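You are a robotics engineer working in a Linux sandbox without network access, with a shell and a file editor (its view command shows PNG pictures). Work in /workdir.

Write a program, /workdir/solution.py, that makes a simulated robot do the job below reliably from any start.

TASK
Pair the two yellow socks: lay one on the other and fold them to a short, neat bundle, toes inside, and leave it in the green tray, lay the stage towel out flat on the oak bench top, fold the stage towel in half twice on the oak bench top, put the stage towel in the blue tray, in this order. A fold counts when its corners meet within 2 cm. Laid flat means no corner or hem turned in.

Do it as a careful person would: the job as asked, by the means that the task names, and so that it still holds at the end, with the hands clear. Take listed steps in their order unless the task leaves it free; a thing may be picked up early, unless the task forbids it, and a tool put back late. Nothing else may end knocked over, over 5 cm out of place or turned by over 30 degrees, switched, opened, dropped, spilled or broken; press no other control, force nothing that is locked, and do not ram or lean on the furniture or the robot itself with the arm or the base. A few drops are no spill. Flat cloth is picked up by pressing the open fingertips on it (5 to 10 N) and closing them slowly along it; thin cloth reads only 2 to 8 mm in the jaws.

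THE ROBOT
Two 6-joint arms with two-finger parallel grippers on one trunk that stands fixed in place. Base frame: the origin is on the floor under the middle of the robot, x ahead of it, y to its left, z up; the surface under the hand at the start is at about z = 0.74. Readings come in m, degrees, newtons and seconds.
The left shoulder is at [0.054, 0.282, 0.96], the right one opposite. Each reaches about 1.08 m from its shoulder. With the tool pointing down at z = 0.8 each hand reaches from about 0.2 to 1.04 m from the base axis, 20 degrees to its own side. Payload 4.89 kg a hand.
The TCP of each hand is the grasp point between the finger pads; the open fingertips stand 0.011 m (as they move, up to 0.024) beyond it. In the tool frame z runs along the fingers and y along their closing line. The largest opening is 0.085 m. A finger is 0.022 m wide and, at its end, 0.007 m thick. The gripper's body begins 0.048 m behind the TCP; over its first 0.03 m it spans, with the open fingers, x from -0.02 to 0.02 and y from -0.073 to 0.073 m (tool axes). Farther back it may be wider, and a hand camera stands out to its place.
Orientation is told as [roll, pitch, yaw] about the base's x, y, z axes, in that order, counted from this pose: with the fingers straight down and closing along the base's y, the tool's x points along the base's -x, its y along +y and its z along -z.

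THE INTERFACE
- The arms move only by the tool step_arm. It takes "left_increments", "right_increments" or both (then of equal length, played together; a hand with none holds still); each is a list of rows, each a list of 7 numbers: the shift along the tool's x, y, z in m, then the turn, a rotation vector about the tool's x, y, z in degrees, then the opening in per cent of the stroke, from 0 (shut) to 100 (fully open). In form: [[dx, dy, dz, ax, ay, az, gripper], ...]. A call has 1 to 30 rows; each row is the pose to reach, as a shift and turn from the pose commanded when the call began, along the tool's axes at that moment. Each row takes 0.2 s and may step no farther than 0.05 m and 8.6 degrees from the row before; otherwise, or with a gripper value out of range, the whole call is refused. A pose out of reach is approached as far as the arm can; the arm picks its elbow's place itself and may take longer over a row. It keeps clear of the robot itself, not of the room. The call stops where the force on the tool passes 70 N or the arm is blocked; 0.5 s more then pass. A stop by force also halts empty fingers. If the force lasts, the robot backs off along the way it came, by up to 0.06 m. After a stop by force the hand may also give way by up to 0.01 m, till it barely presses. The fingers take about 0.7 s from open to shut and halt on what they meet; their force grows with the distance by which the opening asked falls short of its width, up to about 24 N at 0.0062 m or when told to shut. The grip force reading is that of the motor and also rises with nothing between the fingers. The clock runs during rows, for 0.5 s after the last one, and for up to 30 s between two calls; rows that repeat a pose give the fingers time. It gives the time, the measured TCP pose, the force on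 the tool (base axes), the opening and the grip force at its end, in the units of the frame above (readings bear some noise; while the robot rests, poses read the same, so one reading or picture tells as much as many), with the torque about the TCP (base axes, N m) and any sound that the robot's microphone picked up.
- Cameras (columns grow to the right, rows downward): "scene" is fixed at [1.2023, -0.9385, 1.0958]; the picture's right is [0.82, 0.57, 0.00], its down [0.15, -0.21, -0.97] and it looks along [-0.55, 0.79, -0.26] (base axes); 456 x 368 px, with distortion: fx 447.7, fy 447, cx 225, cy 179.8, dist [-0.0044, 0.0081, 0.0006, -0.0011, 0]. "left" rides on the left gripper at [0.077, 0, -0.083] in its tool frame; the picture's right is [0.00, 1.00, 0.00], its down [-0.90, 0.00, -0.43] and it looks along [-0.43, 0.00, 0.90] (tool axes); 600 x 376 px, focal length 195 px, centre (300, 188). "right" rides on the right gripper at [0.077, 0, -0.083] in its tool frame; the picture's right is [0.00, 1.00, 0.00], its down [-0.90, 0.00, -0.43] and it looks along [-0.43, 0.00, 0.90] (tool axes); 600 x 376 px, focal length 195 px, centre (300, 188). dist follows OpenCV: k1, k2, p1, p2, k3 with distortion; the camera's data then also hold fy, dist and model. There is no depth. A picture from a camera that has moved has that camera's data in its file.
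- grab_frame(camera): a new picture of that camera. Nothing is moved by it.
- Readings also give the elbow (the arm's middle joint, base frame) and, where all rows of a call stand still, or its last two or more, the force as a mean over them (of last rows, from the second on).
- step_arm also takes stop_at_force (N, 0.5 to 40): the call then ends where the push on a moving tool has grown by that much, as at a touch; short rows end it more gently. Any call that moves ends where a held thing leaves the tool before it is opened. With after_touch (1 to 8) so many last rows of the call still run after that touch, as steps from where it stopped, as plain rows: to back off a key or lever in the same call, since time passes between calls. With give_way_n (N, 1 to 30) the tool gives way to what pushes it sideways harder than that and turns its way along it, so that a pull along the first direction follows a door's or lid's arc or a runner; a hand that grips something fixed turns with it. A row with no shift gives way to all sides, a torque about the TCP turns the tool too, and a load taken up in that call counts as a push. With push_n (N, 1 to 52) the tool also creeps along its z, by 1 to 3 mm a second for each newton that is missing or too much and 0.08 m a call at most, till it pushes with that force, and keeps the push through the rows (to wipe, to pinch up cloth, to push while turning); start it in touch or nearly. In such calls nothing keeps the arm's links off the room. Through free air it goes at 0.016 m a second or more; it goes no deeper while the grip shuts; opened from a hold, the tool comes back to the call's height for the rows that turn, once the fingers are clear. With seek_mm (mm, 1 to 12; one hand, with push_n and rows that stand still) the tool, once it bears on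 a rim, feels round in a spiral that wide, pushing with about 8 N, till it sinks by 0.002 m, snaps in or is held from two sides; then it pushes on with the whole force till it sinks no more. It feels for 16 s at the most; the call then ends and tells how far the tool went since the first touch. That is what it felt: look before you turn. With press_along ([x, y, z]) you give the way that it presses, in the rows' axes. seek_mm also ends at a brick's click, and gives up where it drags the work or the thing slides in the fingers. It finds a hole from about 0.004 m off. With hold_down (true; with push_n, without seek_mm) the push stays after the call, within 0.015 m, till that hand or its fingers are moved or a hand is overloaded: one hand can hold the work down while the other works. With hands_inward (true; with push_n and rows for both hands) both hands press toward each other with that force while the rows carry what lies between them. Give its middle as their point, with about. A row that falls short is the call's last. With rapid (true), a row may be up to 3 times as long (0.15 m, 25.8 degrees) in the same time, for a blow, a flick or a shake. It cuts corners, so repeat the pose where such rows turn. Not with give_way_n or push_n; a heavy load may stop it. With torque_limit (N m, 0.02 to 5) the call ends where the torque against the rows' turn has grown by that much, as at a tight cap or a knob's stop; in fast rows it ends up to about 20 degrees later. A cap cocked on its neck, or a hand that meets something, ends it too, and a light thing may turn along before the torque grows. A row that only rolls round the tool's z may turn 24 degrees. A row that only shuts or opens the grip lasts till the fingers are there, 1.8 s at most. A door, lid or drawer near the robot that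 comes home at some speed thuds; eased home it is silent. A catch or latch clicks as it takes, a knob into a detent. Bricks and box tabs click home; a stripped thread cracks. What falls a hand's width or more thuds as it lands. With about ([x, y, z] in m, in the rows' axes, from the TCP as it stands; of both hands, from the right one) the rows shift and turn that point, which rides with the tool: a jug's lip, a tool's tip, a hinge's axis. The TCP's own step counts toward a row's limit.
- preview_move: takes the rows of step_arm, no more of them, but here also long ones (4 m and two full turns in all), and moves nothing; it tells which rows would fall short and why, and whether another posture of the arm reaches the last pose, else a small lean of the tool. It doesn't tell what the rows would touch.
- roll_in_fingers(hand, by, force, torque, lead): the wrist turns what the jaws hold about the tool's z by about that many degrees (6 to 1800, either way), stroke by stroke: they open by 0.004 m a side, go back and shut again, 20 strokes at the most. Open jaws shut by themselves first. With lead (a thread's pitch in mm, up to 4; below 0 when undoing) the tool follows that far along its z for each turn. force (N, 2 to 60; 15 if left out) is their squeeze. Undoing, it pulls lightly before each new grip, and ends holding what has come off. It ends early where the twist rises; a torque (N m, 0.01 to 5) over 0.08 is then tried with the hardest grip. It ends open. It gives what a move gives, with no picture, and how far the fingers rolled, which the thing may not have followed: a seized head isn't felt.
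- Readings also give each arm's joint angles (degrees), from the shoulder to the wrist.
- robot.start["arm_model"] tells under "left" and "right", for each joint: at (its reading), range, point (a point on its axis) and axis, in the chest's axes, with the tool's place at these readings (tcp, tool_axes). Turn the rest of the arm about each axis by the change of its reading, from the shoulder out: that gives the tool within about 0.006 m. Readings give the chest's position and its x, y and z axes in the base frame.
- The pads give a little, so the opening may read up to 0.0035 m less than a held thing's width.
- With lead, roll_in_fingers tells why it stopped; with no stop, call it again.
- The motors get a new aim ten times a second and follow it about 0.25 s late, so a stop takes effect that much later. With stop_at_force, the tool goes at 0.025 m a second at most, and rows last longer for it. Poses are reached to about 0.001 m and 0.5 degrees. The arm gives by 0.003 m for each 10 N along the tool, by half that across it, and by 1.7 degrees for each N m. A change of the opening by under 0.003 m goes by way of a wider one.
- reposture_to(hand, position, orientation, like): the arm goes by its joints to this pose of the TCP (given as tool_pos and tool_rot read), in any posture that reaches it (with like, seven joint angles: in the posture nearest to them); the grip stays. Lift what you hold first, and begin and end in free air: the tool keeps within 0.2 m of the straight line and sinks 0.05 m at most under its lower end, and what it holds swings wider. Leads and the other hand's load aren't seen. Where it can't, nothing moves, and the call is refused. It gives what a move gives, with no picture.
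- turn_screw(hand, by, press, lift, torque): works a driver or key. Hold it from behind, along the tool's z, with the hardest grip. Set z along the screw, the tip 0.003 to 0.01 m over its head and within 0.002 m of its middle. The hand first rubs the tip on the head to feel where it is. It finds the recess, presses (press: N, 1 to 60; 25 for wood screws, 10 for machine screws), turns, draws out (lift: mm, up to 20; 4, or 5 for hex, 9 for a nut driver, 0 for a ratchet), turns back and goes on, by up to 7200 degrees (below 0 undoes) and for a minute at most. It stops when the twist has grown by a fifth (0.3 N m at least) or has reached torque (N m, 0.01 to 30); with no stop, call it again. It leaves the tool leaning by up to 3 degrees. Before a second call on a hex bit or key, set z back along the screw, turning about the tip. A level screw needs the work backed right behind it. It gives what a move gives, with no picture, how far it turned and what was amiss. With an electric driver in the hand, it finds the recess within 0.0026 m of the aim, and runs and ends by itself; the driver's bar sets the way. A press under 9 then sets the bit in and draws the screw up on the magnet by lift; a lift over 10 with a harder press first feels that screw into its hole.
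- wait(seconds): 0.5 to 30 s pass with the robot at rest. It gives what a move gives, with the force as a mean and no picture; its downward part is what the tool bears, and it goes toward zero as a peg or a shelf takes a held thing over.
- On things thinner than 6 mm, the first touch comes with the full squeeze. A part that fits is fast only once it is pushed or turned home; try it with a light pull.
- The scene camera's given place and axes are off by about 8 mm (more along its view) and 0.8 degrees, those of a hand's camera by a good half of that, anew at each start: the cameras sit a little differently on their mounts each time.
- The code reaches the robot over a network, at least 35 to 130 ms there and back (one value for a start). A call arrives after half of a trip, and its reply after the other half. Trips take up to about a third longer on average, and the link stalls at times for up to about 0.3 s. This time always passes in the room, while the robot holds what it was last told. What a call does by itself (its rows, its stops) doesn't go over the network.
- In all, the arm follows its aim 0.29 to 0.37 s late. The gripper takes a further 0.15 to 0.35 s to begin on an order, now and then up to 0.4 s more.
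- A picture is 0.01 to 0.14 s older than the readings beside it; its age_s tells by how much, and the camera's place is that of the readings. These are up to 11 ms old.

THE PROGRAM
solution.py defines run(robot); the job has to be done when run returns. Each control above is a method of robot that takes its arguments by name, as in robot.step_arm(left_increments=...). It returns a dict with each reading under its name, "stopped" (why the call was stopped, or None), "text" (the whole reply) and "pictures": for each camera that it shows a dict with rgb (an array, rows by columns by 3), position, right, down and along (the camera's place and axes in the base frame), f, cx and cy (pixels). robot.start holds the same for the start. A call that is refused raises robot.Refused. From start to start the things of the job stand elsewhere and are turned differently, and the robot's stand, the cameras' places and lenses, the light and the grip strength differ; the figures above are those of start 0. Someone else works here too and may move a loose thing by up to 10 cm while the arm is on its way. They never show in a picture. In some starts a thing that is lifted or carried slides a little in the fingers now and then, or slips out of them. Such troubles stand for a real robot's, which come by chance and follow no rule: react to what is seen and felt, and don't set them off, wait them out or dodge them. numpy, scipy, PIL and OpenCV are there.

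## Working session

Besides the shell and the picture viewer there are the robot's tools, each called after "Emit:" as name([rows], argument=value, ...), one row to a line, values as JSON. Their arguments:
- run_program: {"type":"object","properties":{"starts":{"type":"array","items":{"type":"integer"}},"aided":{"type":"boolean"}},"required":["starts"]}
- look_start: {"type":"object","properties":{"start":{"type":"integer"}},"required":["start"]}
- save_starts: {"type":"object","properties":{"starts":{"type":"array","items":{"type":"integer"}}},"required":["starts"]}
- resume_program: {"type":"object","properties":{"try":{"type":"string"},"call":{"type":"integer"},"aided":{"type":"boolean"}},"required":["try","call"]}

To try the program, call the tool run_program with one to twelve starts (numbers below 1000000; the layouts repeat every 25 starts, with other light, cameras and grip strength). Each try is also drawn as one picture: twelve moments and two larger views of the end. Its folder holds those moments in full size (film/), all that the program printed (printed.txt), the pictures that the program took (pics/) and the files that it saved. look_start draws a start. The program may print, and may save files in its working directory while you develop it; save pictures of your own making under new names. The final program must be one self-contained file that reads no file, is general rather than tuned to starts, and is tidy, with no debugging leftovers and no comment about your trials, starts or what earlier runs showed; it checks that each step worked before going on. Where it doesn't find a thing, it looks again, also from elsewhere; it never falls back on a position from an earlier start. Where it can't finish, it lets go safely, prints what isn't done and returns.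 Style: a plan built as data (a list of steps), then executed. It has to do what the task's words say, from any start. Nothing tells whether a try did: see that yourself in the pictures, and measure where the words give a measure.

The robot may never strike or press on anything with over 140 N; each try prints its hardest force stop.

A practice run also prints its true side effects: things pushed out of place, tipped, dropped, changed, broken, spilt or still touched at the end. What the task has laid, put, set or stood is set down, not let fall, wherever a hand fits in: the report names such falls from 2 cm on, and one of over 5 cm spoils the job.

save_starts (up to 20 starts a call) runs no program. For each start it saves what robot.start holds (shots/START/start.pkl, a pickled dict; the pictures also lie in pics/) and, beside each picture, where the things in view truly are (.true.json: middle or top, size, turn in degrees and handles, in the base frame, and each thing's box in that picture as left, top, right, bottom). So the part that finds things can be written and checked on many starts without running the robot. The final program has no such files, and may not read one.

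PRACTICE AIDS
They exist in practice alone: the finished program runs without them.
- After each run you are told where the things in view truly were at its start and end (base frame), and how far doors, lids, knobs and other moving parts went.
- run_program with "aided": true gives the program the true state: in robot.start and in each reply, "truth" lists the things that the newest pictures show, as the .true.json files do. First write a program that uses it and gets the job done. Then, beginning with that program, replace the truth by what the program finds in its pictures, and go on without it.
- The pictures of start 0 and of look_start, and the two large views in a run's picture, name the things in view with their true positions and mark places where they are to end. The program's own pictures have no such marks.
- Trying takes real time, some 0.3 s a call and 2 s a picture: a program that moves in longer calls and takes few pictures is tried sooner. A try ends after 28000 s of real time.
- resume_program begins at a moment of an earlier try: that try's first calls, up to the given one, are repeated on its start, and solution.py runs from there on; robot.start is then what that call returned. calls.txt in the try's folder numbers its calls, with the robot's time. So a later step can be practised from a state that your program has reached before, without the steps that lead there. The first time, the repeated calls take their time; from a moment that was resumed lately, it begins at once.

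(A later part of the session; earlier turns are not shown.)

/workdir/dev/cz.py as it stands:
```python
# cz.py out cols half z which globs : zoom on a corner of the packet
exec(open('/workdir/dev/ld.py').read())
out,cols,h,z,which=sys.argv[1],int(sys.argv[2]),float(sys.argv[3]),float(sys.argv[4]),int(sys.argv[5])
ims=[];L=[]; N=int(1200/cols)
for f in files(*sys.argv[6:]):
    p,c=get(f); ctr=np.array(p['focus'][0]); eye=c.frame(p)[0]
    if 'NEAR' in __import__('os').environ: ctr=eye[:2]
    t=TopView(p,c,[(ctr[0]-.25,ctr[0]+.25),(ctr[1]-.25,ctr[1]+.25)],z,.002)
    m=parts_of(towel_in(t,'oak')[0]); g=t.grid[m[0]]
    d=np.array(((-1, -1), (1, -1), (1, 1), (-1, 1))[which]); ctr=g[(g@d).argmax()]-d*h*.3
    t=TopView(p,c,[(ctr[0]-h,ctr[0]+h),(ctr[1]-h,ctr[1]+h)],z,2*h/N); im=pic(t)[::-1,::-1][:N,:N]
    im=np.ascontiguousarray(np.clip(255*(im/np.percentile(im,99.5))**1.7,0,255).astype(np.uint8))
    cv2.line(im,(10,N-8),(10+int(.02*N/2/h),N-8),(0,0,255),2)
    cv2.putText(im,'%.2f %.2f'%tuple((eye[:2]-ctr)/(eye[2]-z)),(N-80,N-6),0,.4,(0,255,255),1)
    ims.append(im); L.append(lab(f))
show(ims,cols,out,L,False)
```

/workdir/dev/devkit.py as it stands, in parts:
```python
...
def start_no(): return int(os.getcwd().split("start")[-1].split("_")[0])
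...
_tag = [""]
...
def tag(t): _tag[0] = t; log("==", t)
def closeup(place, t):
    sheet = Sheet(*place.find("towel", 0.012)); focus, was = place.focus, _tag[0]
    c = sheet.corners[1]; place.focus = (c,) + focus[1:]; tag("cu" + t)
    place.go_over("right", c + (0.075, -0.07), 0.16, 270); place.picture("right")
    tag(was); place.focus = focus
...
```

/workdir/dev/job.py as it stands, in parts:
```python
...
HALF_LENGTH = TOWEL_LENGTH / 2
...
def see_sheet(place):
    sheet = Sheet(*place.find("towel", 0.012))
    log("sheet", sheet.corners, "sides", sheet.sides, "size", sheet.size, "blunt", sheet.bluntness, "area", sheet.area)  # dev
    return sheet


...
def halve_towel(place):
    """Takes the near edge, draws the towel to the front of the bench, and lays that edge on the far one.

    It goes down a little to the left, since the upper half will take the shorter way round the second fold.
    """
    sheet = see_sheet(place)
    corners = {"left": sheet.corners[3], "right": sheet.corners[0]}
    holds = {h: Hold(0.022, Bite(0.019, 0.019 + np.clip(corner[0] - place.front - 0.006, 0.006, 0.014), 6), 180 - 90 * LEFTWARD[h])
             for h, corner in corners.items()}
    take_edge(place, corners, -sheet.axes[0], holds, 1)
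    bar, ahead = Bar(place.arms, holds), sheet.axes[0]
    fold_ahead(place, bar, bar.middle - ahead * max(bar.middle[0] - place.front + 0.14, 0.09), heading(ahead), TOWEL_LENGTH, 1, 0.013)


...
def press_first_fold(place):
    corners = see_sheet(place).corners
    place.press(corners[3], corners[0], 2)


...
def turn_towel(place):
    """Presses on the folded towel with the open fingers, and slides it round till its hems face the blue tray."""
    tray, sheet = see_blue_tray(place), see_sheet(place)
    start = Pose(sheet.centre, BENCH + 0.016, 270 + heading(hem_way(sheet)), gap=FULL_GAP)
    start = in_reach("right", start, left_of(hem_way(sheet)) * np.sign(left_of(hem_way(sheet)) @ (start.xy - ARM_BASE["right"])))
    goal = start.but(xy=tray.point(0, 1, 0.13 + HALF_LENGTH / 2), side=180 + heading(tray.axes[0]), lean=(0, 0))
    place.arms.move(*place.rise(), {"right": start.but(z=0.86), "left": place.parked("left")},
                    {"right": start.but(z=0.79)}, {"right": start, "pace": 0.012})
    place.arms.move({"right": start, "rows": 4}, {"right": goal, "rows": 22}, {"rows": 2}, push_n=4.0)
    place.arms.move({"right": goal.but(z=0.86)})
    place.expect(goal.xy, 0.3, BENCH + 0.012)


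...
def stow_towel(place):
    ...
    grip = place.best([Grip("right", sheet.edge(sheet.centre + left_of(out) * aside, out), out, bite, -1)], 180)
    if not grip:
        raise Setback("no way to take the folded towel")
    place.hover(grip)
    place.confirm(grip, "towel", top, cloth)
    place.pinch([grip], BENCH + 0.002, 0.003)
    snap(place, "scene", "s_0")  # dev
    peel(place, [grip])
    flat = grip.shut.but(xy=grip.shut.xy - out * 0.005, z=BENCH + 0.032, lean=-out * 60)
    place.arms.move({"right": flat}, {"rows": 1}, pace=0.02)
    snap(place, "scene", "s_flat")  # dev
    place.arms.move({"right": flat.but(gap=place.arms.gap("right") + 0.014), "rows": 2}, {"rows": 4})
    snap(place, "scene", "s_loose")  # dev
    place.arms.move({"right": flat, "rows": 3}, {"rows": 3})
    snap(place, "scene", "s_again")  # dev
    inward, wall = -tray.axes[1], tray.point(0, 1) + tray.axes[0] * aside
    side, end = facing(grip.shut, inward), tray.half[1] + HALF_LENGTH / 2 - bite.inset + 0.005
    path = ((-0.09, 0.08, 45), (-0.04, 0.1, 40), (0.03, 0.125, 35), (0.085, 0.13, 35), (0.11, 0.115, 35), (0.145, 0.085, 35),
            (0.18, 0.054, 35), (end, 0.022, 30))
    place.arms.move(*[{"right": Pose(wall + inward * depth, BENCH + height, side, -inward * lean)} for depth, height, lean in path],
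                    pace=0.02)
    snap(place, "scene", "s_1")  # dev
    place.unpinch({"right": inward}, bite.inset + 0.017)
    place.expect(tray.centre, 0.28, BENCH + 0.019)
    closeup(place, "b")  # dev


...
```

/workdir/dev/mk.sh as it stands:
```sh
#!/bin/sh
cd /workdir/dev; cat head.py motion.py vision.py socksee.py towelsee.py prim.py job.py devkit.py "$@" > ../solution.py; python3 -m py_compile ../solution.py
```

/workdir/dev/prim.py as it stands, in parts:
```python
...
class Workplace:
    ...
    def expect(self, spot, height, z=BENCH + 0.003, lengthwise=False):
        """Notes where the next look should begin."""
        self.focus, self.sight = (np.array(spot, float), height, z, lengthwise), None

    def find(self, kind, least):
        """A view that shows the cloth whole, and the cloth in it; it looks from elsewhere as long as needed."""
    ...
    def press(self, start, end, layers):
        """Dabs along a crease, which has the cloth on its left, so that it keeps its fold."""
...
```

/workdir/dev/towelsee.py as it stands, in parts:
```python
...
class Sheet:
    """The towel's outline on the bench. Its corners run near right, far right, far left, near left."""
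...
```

View /workdir/view/a.png

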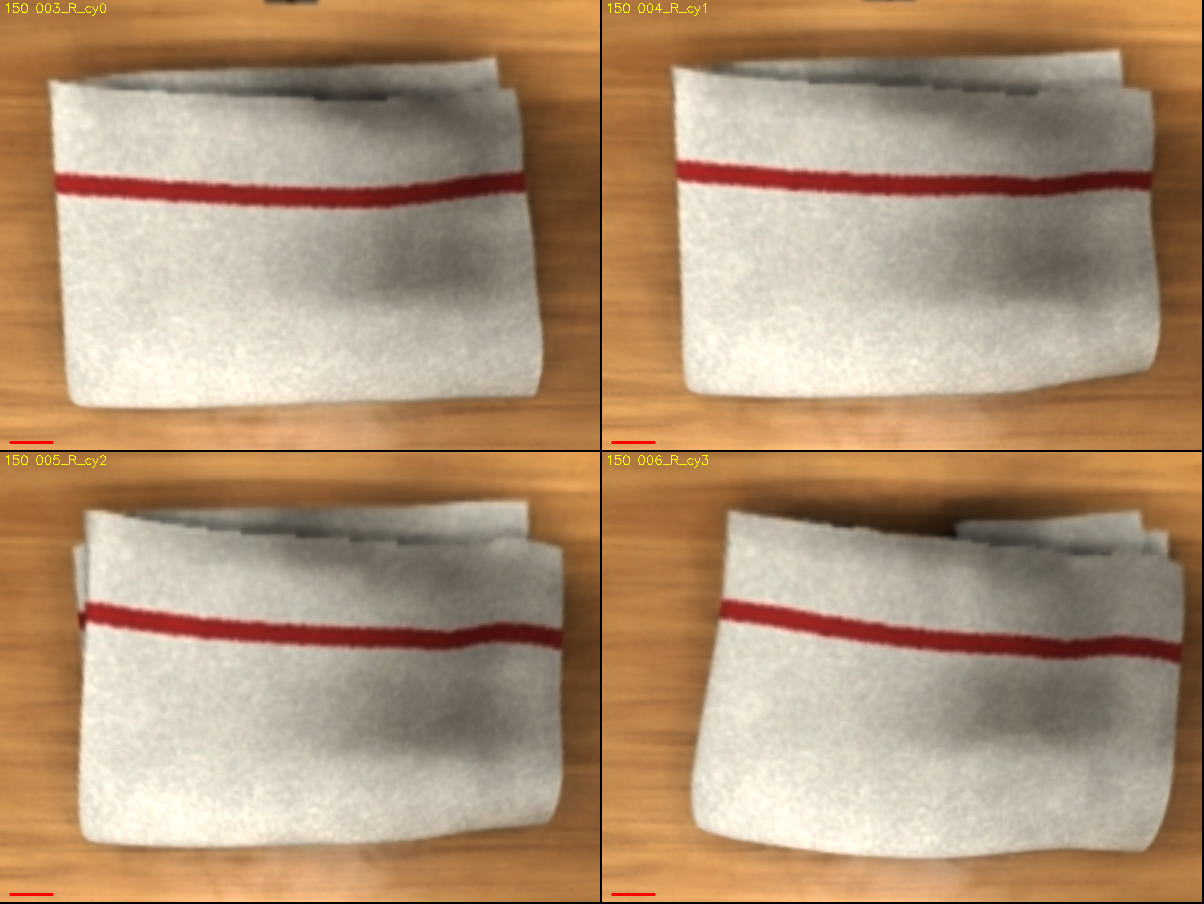

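```bash
cd /workdir/dev; for d in ../runs/032_start*; do echo -n "${d##*start} "; grep -A40 "RESULT 1" $d/log.txt | grep -m1 "TRUE" | sed 's/.*top/top/' | tr '\n' ' '; grep -A30 "== press_first" $d/log.txt | grep -m1 "TRUE" | sed 's/.*top/   top/'; done; python3 cz.py a 6 .035 .748 1 '032_start*:press_first'; cp ../view/a.png ../view/b.png;  python3 cz.py a 6 .035 .748 2 '032_start*:press_first'; python3 -c "
import cv2,numpy as np
cv2.imwrite('../view/a.png',np.vstack([cv2.imread('../view/b.png'),cv2.imread('../view/a.png')]))"
```

```text
150 top 0.756 sides [0.216, 0.304, 0.211, 0.297]    top 0.755 sides [0.216, 0.304, 0.211, 0.298]
151 top 0.761 sides [0.214, 0.295, 0.213, 0.298]    top 0.755 sides [0.218, 0.297, 0.217, 0.296]
153 top 0.753 sides [0.21, 0.306, 0.214, 0.298]    top 0.752 sides [0.21, 0.306, 0.214, 0.297]
154 top 0.754 sides [0.212, 0.303, 0.214, 0.299]    top 0.754 sides [0.212, 0.304, 0.215, 0.299]
157 top 0.758 sides [0.21, 0.304, 0.21, 0.299]    top 0.758 sides [0.211, 0.304, 0.21, 0.299]
158 top 0.757 sides [0.213, 0.302, 0.21, 0.299]    top 0.757 sides [0.213, 0.303, 0.211, 0.299]
163 top 0.754 sides [0.211, 0.302, 0.214, 0.299]    top 0.754 sides [0.212, 0.302, 0.215, 0.298]
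165 top 0.758 sides [0.215, 0.305, 0.212, 0.299]    top 0.758 sides [0.215, 0.305, 0.213, 0.299]
169 top 0.755 sides [0.212, 0.295, 0.218, 0.299]    top 0.755 sides [0.212, 0.295, 0.219, 0.299]
170 top 0.758 sides [0.212, 0.305, 0.214, 0.299]    top 0.758 sides [0.212, 0.305, 0.215, 0.298]
171 top 0.756 sides [0.212, 0.303, 0.215, 0.299]    top 0.756 sides [0.213, 0.303, 0.215, 0.299]
174 top 0.757 sides [0.21, 0.303, 0.211, 0.298]    top 0.755 sides [0.211, 0.303, 0.212, 0.298]
```

View /workdir/view/a.png

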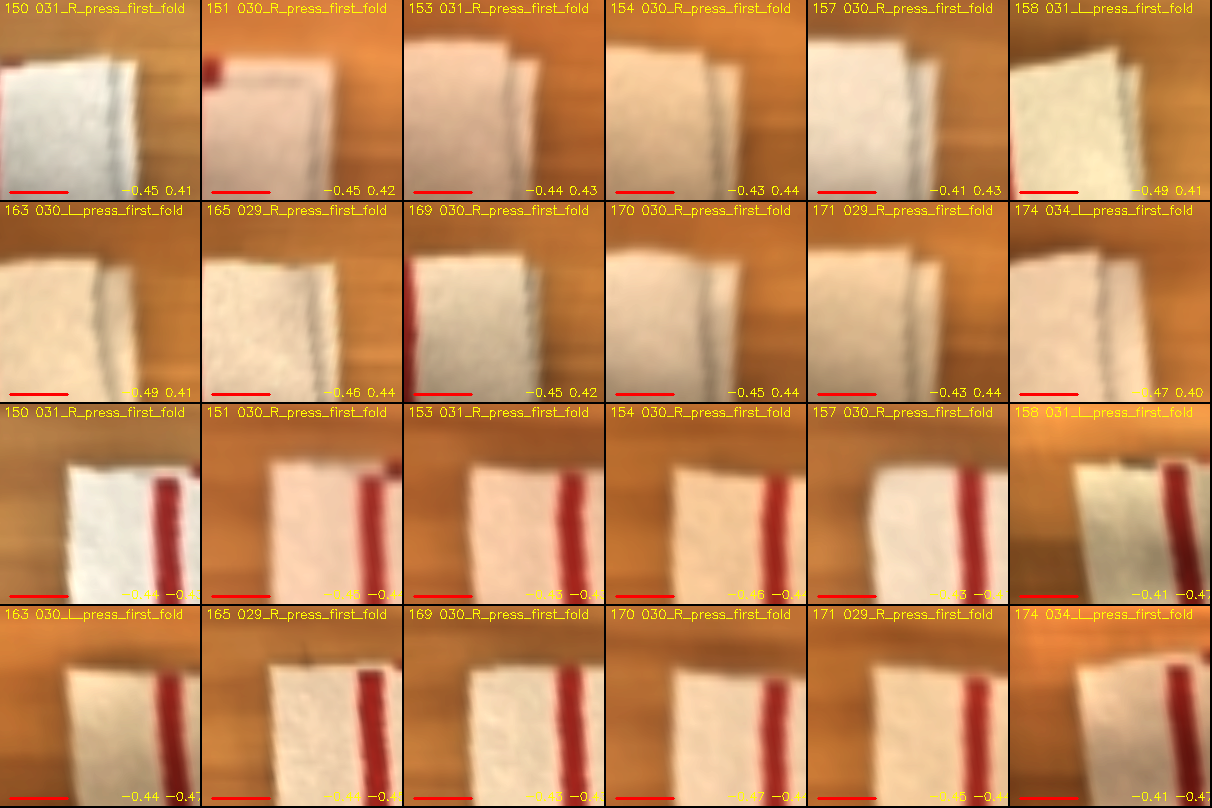

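```bash
cd /workdir/dev; python3 - <<'EOF'
s=open('job.py').read()
a=s.index("    flat = grip.shut.but"); b=s.index("    inward, wall = -tray")
s=s[:a]+s[b:]
s=s.replace('''    path = ((-0.09, 0.08, 45), (-0.04, 0.1, 40), (0.03, 0.125, 35), (0.085, 0.13, 35), (0.11, 0.115, 35), (0.145, 0.085, 35),
            (0.18, 0.054, 35), (end, 0.022, 30))''','''    path = ((-0.04, 0.1), (0.03, 0.13), (0.085, 0.138), (0.11, 0.122), (0.143, 0.09), (0.18, 0.054), (end, 0.024))''')
s=s.replace("-inward * lean)} for depth, height, lean in path],\n                    pace=0.02)","-inward * bite.roll)} for depth, height in path],\n                    pace=0.02)")
s=s.replace("0.13 + HALF_LENGTH / 2","0.085 + HALF_LENGTH / 2")
s=s.replace("TOWEL_LENGTH, 1, 0.013)","TOWEL_LENGTH, 1, 0.012)")
s=s.replace('''    corners = see_sheet(place).corners
    place.press(corners[3]''','''    if start_no() % 2: return  # dev
    corners = see_sheet(place).corners
    place.press(corners[3]''')
open('job.py','w').write(s)
s=open('devkit.py').read()
s=s.replace('''    sheet = Sheet(*place.find("towel", 0.012)); focus, was = place.focus, _tag[0]
''','''    was = _tag[0]; tag("cy" + t); place.expect(place.focus[0], 0.25, place.focus[2])
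    sheet = Sheet(*place.find("towel", 0.012)); focus = place.focus
''').replace("c + (0.075, -0.07), 0.16, 270","c + (0.02, -0.125), 0.145, 270")
open('devkit.py','w').write(s)
EOF
sed -n '/^def stow_towel/,/^def towel_stowed/p' job.py; ./mk.sh
```

```text
def stow_towel(place):
    """Takes the folded towel by its hems, which keeps the corners together, and draws it over the tray's wall."""
    closeup(place, "a")  # dev
    tray = see_blue_tray(place)
    top, cloth = place.find("towel", 0.012)
    sheet, bite, aside = Sheet(top, cloth), Bite(0.05, 0.066, 13), 0.006
    out = hem_way(sheet)
    grip = place.best([Grip("right", sheet.edge(sheet.centre + left_of(out) * aside, out), out, bite, -1)], 180)
    if not grip:
        raise Setback("no way to take the folded towel")
    place.hover(grip)
    place.confirm(grip, "towel", top, cloth)
    place.pinch([grip], BENCH + 0.002, 0.003)
    snap(place, "scene", "s_0")  # dev
    peel(place, [grip])
    inward, wall = -tray.axes[1], tray.point(0, 1) + tray.axes[0] * aside
    side, end = facing(grip.shut, inward), tray.half[1] + HALF_LENGTH / 2 - bite.inset + 0.005
    path = ((-0.04, 0.1), (0.03, 0.13), (0.085, 0.138), (0.11, 0.122), (0.143, 0.09), (0.18, 0.054), (end, 0.024))
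    place.arms.move(*[{"right": Pose(wall + inward * depth, BENCH + height, side, -inward * bite.roll)} for depth, height in path],
                    pace=0.02)
    snap(place, "scene", "s_1")  # dev
    place.unpinch({"right": inward}, bite.inset + 0.017)
    place.expect(tray.centre, 0.28, BENCH + 0.019)
    closeup(place, "b")  # dev


def towel_stowed(place):
```

Emit:
run_program(starts=[175,177,178,180,181,182,183,184,185,188,190,191], aided=true)

```text
start 175: the program ran to its end; ended at 298 s after 157 calls; force stops 0; side effects: none; picture: runs/046_start175/film.png
truly, at the start (base frame, m): green tray inside top [0.943, -0.358, 0.744], turned -87.0 degrees; yellow sock middle [0.729, 0.008, 0.742]; yellow sock middle [0.891, 0.009, 0.743]; stage towel middle [0.809, 0.403, 0.768]; oak bench top top [0.949, -0.15, 0.74], turned -90.0 degrees; blue tray inside top [0.711, -0.434, 0.744], turned -89.0 degrees
truly, at the end (base frame, m): green tray inside top [0.943, -0.358, 0.744], turned -87.0 degrees; yellow sock middle [0.943, -0.362, 0.76]; yellow sock middle [0.944, -0.364, 0.76]; stage towel middle [0.714, -0.43, 0.757]; oak bench top top [0.949, -0.15, 0.74], turned -90.0 degrees; blue tray inside top [0.711, -0.436, 0.744], turned -89.0 degrees; blue tray middle [0.711, -0.436, 0.757], turned -89.0 degrees; grey basket middle [0.828, 0.405, 0.775], turned -95.0 degrees

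start 177: the program ran to its end; ended at 288 s after 157 calls; force stops 0; side effects: none; picture: runs/046_start177/film.png
truly, at the start (base frame, m): green tray inside top [0.927, -0.47, 0.744], turned -90.0 degrees; yellow sock middle [0.729, -0.099, 0.742]; yellow sock middle [0.89, -0.144, 0.743]; stage towel middle [0.809, 0.303, 0.767]; oak bench top top [0.949, -0.25, 0.74], turned -90.0 degrees; blue tray inside top [0.696, -0.503, 0.744], turned -87.0 degrees; grey basket middle [0.836, 0.304, 0.775], turned -84.0 degrees; blue tray middle [0.696, -0.503, 0.757], turned -87.0 degrees
truly, at the end (base frame, m): green tray inside top [0.927, -0.47, 0.744], turned -90.0 degrees; yellow sock middle [0.933, -0.475, 0.76]; yellow sock middle [0.938, -0.474, 0.76]; stage towel middle [0.701, -0.501, 0.757]; oak bench top top [0.949, -0.25, 0.74], turned -90.0 degrees; blue tray inside top [0.696, -0.504, 0.744], turned -87.0 degrees; blue tray middle [0.696, -0.504, 0.757], turned -87.0 degrees; grey basket middle [0.837, 0.304, 0.775], turned -84.0 degrees

start 178: the program ran to its end; ended at 311 s after 159 calls; force stops 0; side effects: none; picture: runs/046_start178/film.png
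truly, at the start (base frame, m): green tray inside top [0.941, -0.369, 0.744], turned -85.0 degrees; yellow sock middle [0.891, -0.034, 0.742]; yellow sock middle [0.73, -0.007, 0.743]; stage towel middle [0.809, 0.402, 0.768]; oak bench top top [0.949, -0.15, 0.74], turned -90.0 degrees; blue tray inside top [0.692, -0.44, 0.744], turned -93.0 degrees; grey basket middle [0.842, 0.384, 0.775], turned -90.0 degrees; blue tray middle [0.692, -0.44, 0.757], turned -93.0 degrees
truly, at the end (base frame, m): green tray inside top [0.941, -0.369, 0.744], turned -85.0 degrees; yellow sock middle [0.946, -0.36, 0.758]; yellow sock middle [0.94, -0.361, 0.759]; stage towel middle [0.692, -0.433, 0.756]; oak bench top top [0.949, -0.15, 0.74], turned -90.0 degrees; blue tray inside top [0.692, -0.44, 0.744], turned -93.0 degrees; blue tray middle [0.692, -0.44, 0.757], turned -93.0 degrees; grey basket middle [0.842, 0.384, 0.775], turned -90.0 degrees

start 180: the program ran to its end; ended at 59 s after 28 calls; force stops 0; side effects: none; picture: runs/046_start180/film.png
truly, at the start (base frame, m): green tray inside top [0.94, -0.429, 0.744], turned -82.0 degrees; yellow sock middle [0.681, -0.034, 0.742]; yellow sock middle [0.939, -0.092, 0.743]; stage towel middle [0.808, 0.352, 0.767]; oak bench top top [0.949, -0.2, 0.74], turned -90.0 degrees; blue tray inside top [0.693, -0.477, 0.744], turned -86.0 degrees; grey basket middle [0.834, 0.342, 0.775], turned -92.0 degrees
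truly, at the end (base frame, m): green tray inside top [0.94, -0.429, 0.744], turned -82.0 degrees; yellow sock middle [0.674, -0.023, 0.742]; yellow sock middle [0.756, 0.1, 0.758]; stage towel middle [0.81, 0.372, 0.767]; oak bench top top [0.949, -0.2, 0.74], turned -90.0 degrees; blue tray inside top [0.693, -0.477, 0.744], turned -86.0 degrees; blue tray middle [0.693, -0.477, 0.757], turned -86.0 degrees; grey basket middle [0.836, 0.361, 0.775], turned -93.0 degrees
lay one sock on the other: out of reach
let go: out of reach
lay one sock on the other: cloth has clung to the fingers
lay one sock on the other: the socks do not lie flat
lay one sock on the other: the socks do not lie flat
Not done: lay one sock on the other; fold the toes in; fold the socks to a bundle; put the bundle in the green tray; bring the basket within reach; lay the towel out flat; fold the towel in half; press the first fold; fold the towel in half again; turn the towel toward the blue tray; put the towel in the blue tray

start 181: the program ran to its end; ended at 277 s after 153 calls; force stops 0; side effects: none; picture: runs/046_start181/film.png
truly, at the start (base frame, m): green tray inside top [0.929, -0.433, 0.744], turned -80.0 degrees; yellow sock middle [0.68, -0.08, 0.742]; yellow sock middle [0.939, -0.067, 0.742]; stage towel middle [0.808, 0.352, 0.768]; oak bench top top [0.949, -0.2, 0.74], turned -90.0 degrees; blue tray inside top [0.686, -0.483, 0.744], turned -91.0 degrees; grey basket middle [0.814, 0.314, 0.775], turned -86.0 degrees
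truly, at the end (base frame, m): green tray inside top [0.929, -0.433, 0.744], turned -80.0 degrees; yellow sock middle [0.939, -0.434, 0.76]; yellow sock middle [0.937, -0.432, 0.76]; stage towel middle [0.686, -0.474, 0.756]; oak bench top top [0.949, -0.2, 0.74], turned -90.0 degrees; blue tray inside top [0.686, -0.483, 0.744], turned -91.0 degrees; blue tray middle [0.686, -0.483, 0.757], turned -91.0 degrees; grey basket middle [0.809, 0.314, 0.775], turned -86.0 degrees

start 182: the program ran to its end; ended at 239 s after 111 calls; force stops 0; side effects: none; picture: runs/046_start182/film.png
truly, at the start (base frame, m): green tray inside top [0.933, -0.516, 0.744], turned -91.0 degrees; yellow sock middle [0.68, -0.148, 0.742]; yellow sock middle [0.94, -0.188, 0.743]; stage towel middle [0.809, 0.252, 0.767]; oak bench top top [0.949, -0.3, 0.74], turned -90.0 degrees; blue tray inside top [0.696, -0.544, 0.744], turned -85.0 degrees; blue tray middle [0.696, -0.544, 0.757], turned -85.0 degrees; grey basket middle [0.822, 0.222, 0.775], turned -90.0 degrees
truly, at the end (base frame, m): green tray inside top [0.933, -0.516, 0.744], turned -91.0 degrees; yellow sock middle [0.915, -0.513, 0.76]; yellow sock middle [0.928, -0.517, 0.761]; stage towel middle [0.713, -0.197, 0.746]; oak bench top top [0.949, -0.3, 0.74], turned -90.0 degrees; blue tray inside top [0.696, -0.544, 0.744], turned -85.0 degrees; blue tray middle [0.696, -0.544, 0.757], turned -85.0 degrees; grey basket middle [0.82, 0.232, 0.775], turned -89.0 degrees
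fold the towel in half again: no room to take the towel's edge
fold the towel in half again: no room to take the towel's edge
fold the towel in half again: no room to take the towel's edge
fold the towel in half again: no room to take the towel's edge
Not done: fold the towel in half again; turn the towel toward the blue tray; put the towel in the blue tray

start 183: the program ran to its end; ended at 226 s after 109 calls; force stops 0; side effects: none; picture: runs/046_start183/film.png
truly, at the start (base frame, m): green tray inside top [0.934, -0.298, 0.744], turned -93.0 degrees; yellow sock middle [0.73, 0.052, 0.742]; yellow sock middle [0.94, 0.028, 0.743]; stage towel middle [0.808, 0.453, 0.767]; oak bench top top [0.949, -0.1, 0.74], turned -90.0 degrees; blue tray inside top [0.692, -0.326, 0.744], turned -90.0 degrees; grey basket middle [0.816, 0.458, 0.775], turned -87.0 degrees; blue tray middle [0.692, -0.326, 0.757], turned -90.0 degrees
truly, at the end (base frame, m): green tray inside top [0.934, -0.298, 0.744], turned -93.0 degrees; yellow sock middle [0.921, -0.294, 0.758]; yellow sock middle [0.928, -0.296, 0.759]; stage towel middle [0.725, 0.02, 0.746]; oak bench top top [0.949, -0.1, 0.74], turned -90.0 degrees; blue tray inside top [0.692, -0.326, 0.744], turned -90.0 degrees; blue tray middle [0.692, -0.326, 0.757], turned -90.0 degrees; grey basket middle [0.8, 0.438, 0.775], turned -87.0 degrees
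fold the towel in half again: no room to take the towel's edge
fold the towel in half again: no room to take the towel's edge
fold the towel in half again: no room to take the towel's edge
fold the towel in half again: no room to take the towel's edge
Not done: fold the towel in half again; turn the towel toward the blue tray; put the towel in the blue tray

start 184: the program ran to its end; ended at 299 s after 157 calls; force stops 0; side effects: none; picture: runs/046_start184/film.png
truly, at the start (base frame, m): green tray inside top [0.929, -0.488, 0.744], turned -89.0 degrees; yellow sock middle [0.681, -0.118, 0.742]; yellow sock middle [0.891, -0.104, 0.743]; stage towel middle [0.809, 0.302, 0.768]; oak bench top top [0.949, -0.25, 0.74], turned -90.0 degrees; blue tray inside top [0.7, -0.472, 0.744], turned -92.0 degrees; grey basket middle [0.81, 0.305, 0.775], turned -92.0 degrees; blue tray middle [0.7, -0.472, 0.757], turned -92.0 degrees
truly, at the end (base frame, m): green tray inside top [0.929, -0.488, 0.744], turned -89.0 degrees; yellow sock middle [0.929, -0.488, 0.759]; yellow sock middle [0.932, -0.486, 0.759]; stage towel middle [0.702, -0.47, 0.756]; oak bench top top [0.949, -0.25, 0.74], turned -90.0 degrees; blue tray inside top [0.7, -0.472, 0.744], turned -92.0 degrees; blue tray middle [0.7, -0.472, 0.757], turned -92.0 degrees; grey basket middle [0.81, 0.305, 0.775], turned -92.0 degrees

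start 185: the program ran to its end; ended at 308 s after 158 calls; force stops 0; side effects: none; picture: runs/046_start185/film.png
truly, at the start (base frame, m): green tray inside top [0.94, -0.424, 0.744], turned -83.0 degrees; yellow sock middle [0.891, -0.067, 0.742]; yellow sock middle [0.73, -0.039, 0.743]; stage towel middle [0.809, 0.353, 0.767]; oak bench top top [0.949, -0.2, 0.74], turned -90.0 degrees; blue tray inside top [0.702, -0.476, 0.744], turned -94.0 degrees; blue tray middle [0.702, -0.476, 0.757], turned -94.0 degrees; green tray middle [0.94, -0.424, 0.757], turned -83.0 degrees; grey basket middle [0.81, 0.343, 0.775], turned -87.0 degrees
truly, at the end (base frame, m): yellow sock middle [0.949, -0.423, 0.759]; yellow sock middle [0.944, -0.423, 0.76]; stage towel middle [0.704, -0.466, 0.756]; oak bench top top [0.949, -0.2, 0.74], turned -90.0 degrees; blue tray inside top [0.702, -0.476, 0.744], turned -94.0 degrees; blue tray middle [0.702, -0.476, 0.757], turned -94.0 degrees; grey basket middle [0.809, 0.343, 0.775], turned -87.0 degrees

start 188: the program ran to its end; ended at 343 s after 172 calls; force stops 0; side effects: none; picture: runs/046_start188/film.png
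truly, at the start (base frame, m): green tray inside top [0.93, -0.31, 0.744], turned -83.0 degrees; yellow sock middle [0.89, 0.051, 0.742]; yellow sock middle [0.73, 0.018, 0.743]; stage towel middle [0.809, 0.452, 0.768]; oak bench top top [0.949, -0.1, 0.74], turned -90.0 degrees; blue tray inside top [0.7, -0.359, 0.744], turned -90.0 degrees; blue tray middle [0.7, -0.359, 0.757], turned -90.0 degrees; grey basket middle [0.855, 0.46, 0.775], turned -90.0 degrees
truly, at the end (base frame, m): green tray inside top [0.93, -0.31, 0.744], turned -83.0 degrees; yellow sock middle [0.926, -0.309, 0.759]; yellow sock middle [0.927, -0.311, 0.759]; stage towel middle [0.703, -0.354, 0.757]; oak bench top top [0.949, -0.1, 0.74], turned -90.0 degrees; blue tray inside top [0.7, -0.359, 0.744], turned -90.0 degrees; blue tray middle [0.7, -0.359, 0.757], turned -90.0 degrees; grey basket middle [0.831, 0.427, 0.775], turned -90.0 degrees

start 190: the program ran to its end; ended at 303 s after 159 calls; force stops 0; side effects: none; picture: runs/046_start190/film.png
truly, at the start (base frame, m): green tray inside top [0.937, -0.519, 0.744], turned -98.0 degrees; yellow sock middle [0.729, -0.159, 0.742]; yellow sock middle [0.94, -0.173, 0.743]; stage towel middle [0.809, 0.252, 0.767]; oak bench top top [0.949, -0.3, 0.74], turned -90.0 degrees; blue tray inside top [0.701, -0.606, 0.744], turned -87.0 degrees; blue tray middle [0.701, -0.606, 0.757], turned -87.0 degrees; grey basket middle [0.829, 0.238, 0.775], turned -97.0 degrees
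truly, at the end (base frame, m): green tray inside top [0.937, -0.519, 0.744], turned -98.0 degrees; yellow sock middle [0.929, -0.522, 0.759]; yellow sock middle [0.934, -0.52, 0.76]; stage towel middle [0.7, -0.604, 0.756]; oak bench top top [0.949, -0.3, 0.74], turned -90.0 degrees; blue tray inside top [0.701, -0.606, 0.744], turned -87.0 degrees; blue tray middle [0.701, -0.606, 0.757], turned -87.0 degrees; grey basket middle [0.828, 0.24, 0.775], turned -97.0 degrees
fold the towel in half again: the towel has been moved

start 191: the program ran to its end; ended at 289 s after 157 calls; force stops 0; side effects: none; picture: runs/046_start191/film.png
truly, at the start (base frame, m): green tray inside top [0.93, -0.511, 0.744], turned -92.0 degrees; yellow sock middle [0.68, -0.192, 0.742]; yellow sock middle [0.891, -0.151, 0.743]; stage towel middle [0.809, 0.253, 0.768]; oak bench top top [0.949, -0.3, 0.74], turned -90.0 degrees; blue tray inside top [0.696, -0.563, 0.744], turned -85.0 degrees; grey basket middle [0.828, 0.259, 0.775], turned -88.0 degrees; blue tray middle [0.696, -0.563, 0.757], turned -85.0 degrees
truly, at the end (base frame, m): green tray inside top [0.93, -0.511, 0.744], turned -92.0 degrees; yellow sock middle [0.932, -0.513, 0.76]; yellow sock middle [0.937, -0.515, 0.759]; stage towel middle [0.695, -0.563, 0.756]; oak bench top top [0.949, -0.3, 0.74], turned -90.0 degrees; blue tray inside top [0.696, -0.563, 0.744], turned -85.0 degrees; blue tray middle [0.696, -0.563, 0.757], turned -85.0 degrees; grey basket middle [0.828, 0.259, 0.775], turned -88.0 degrees
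```

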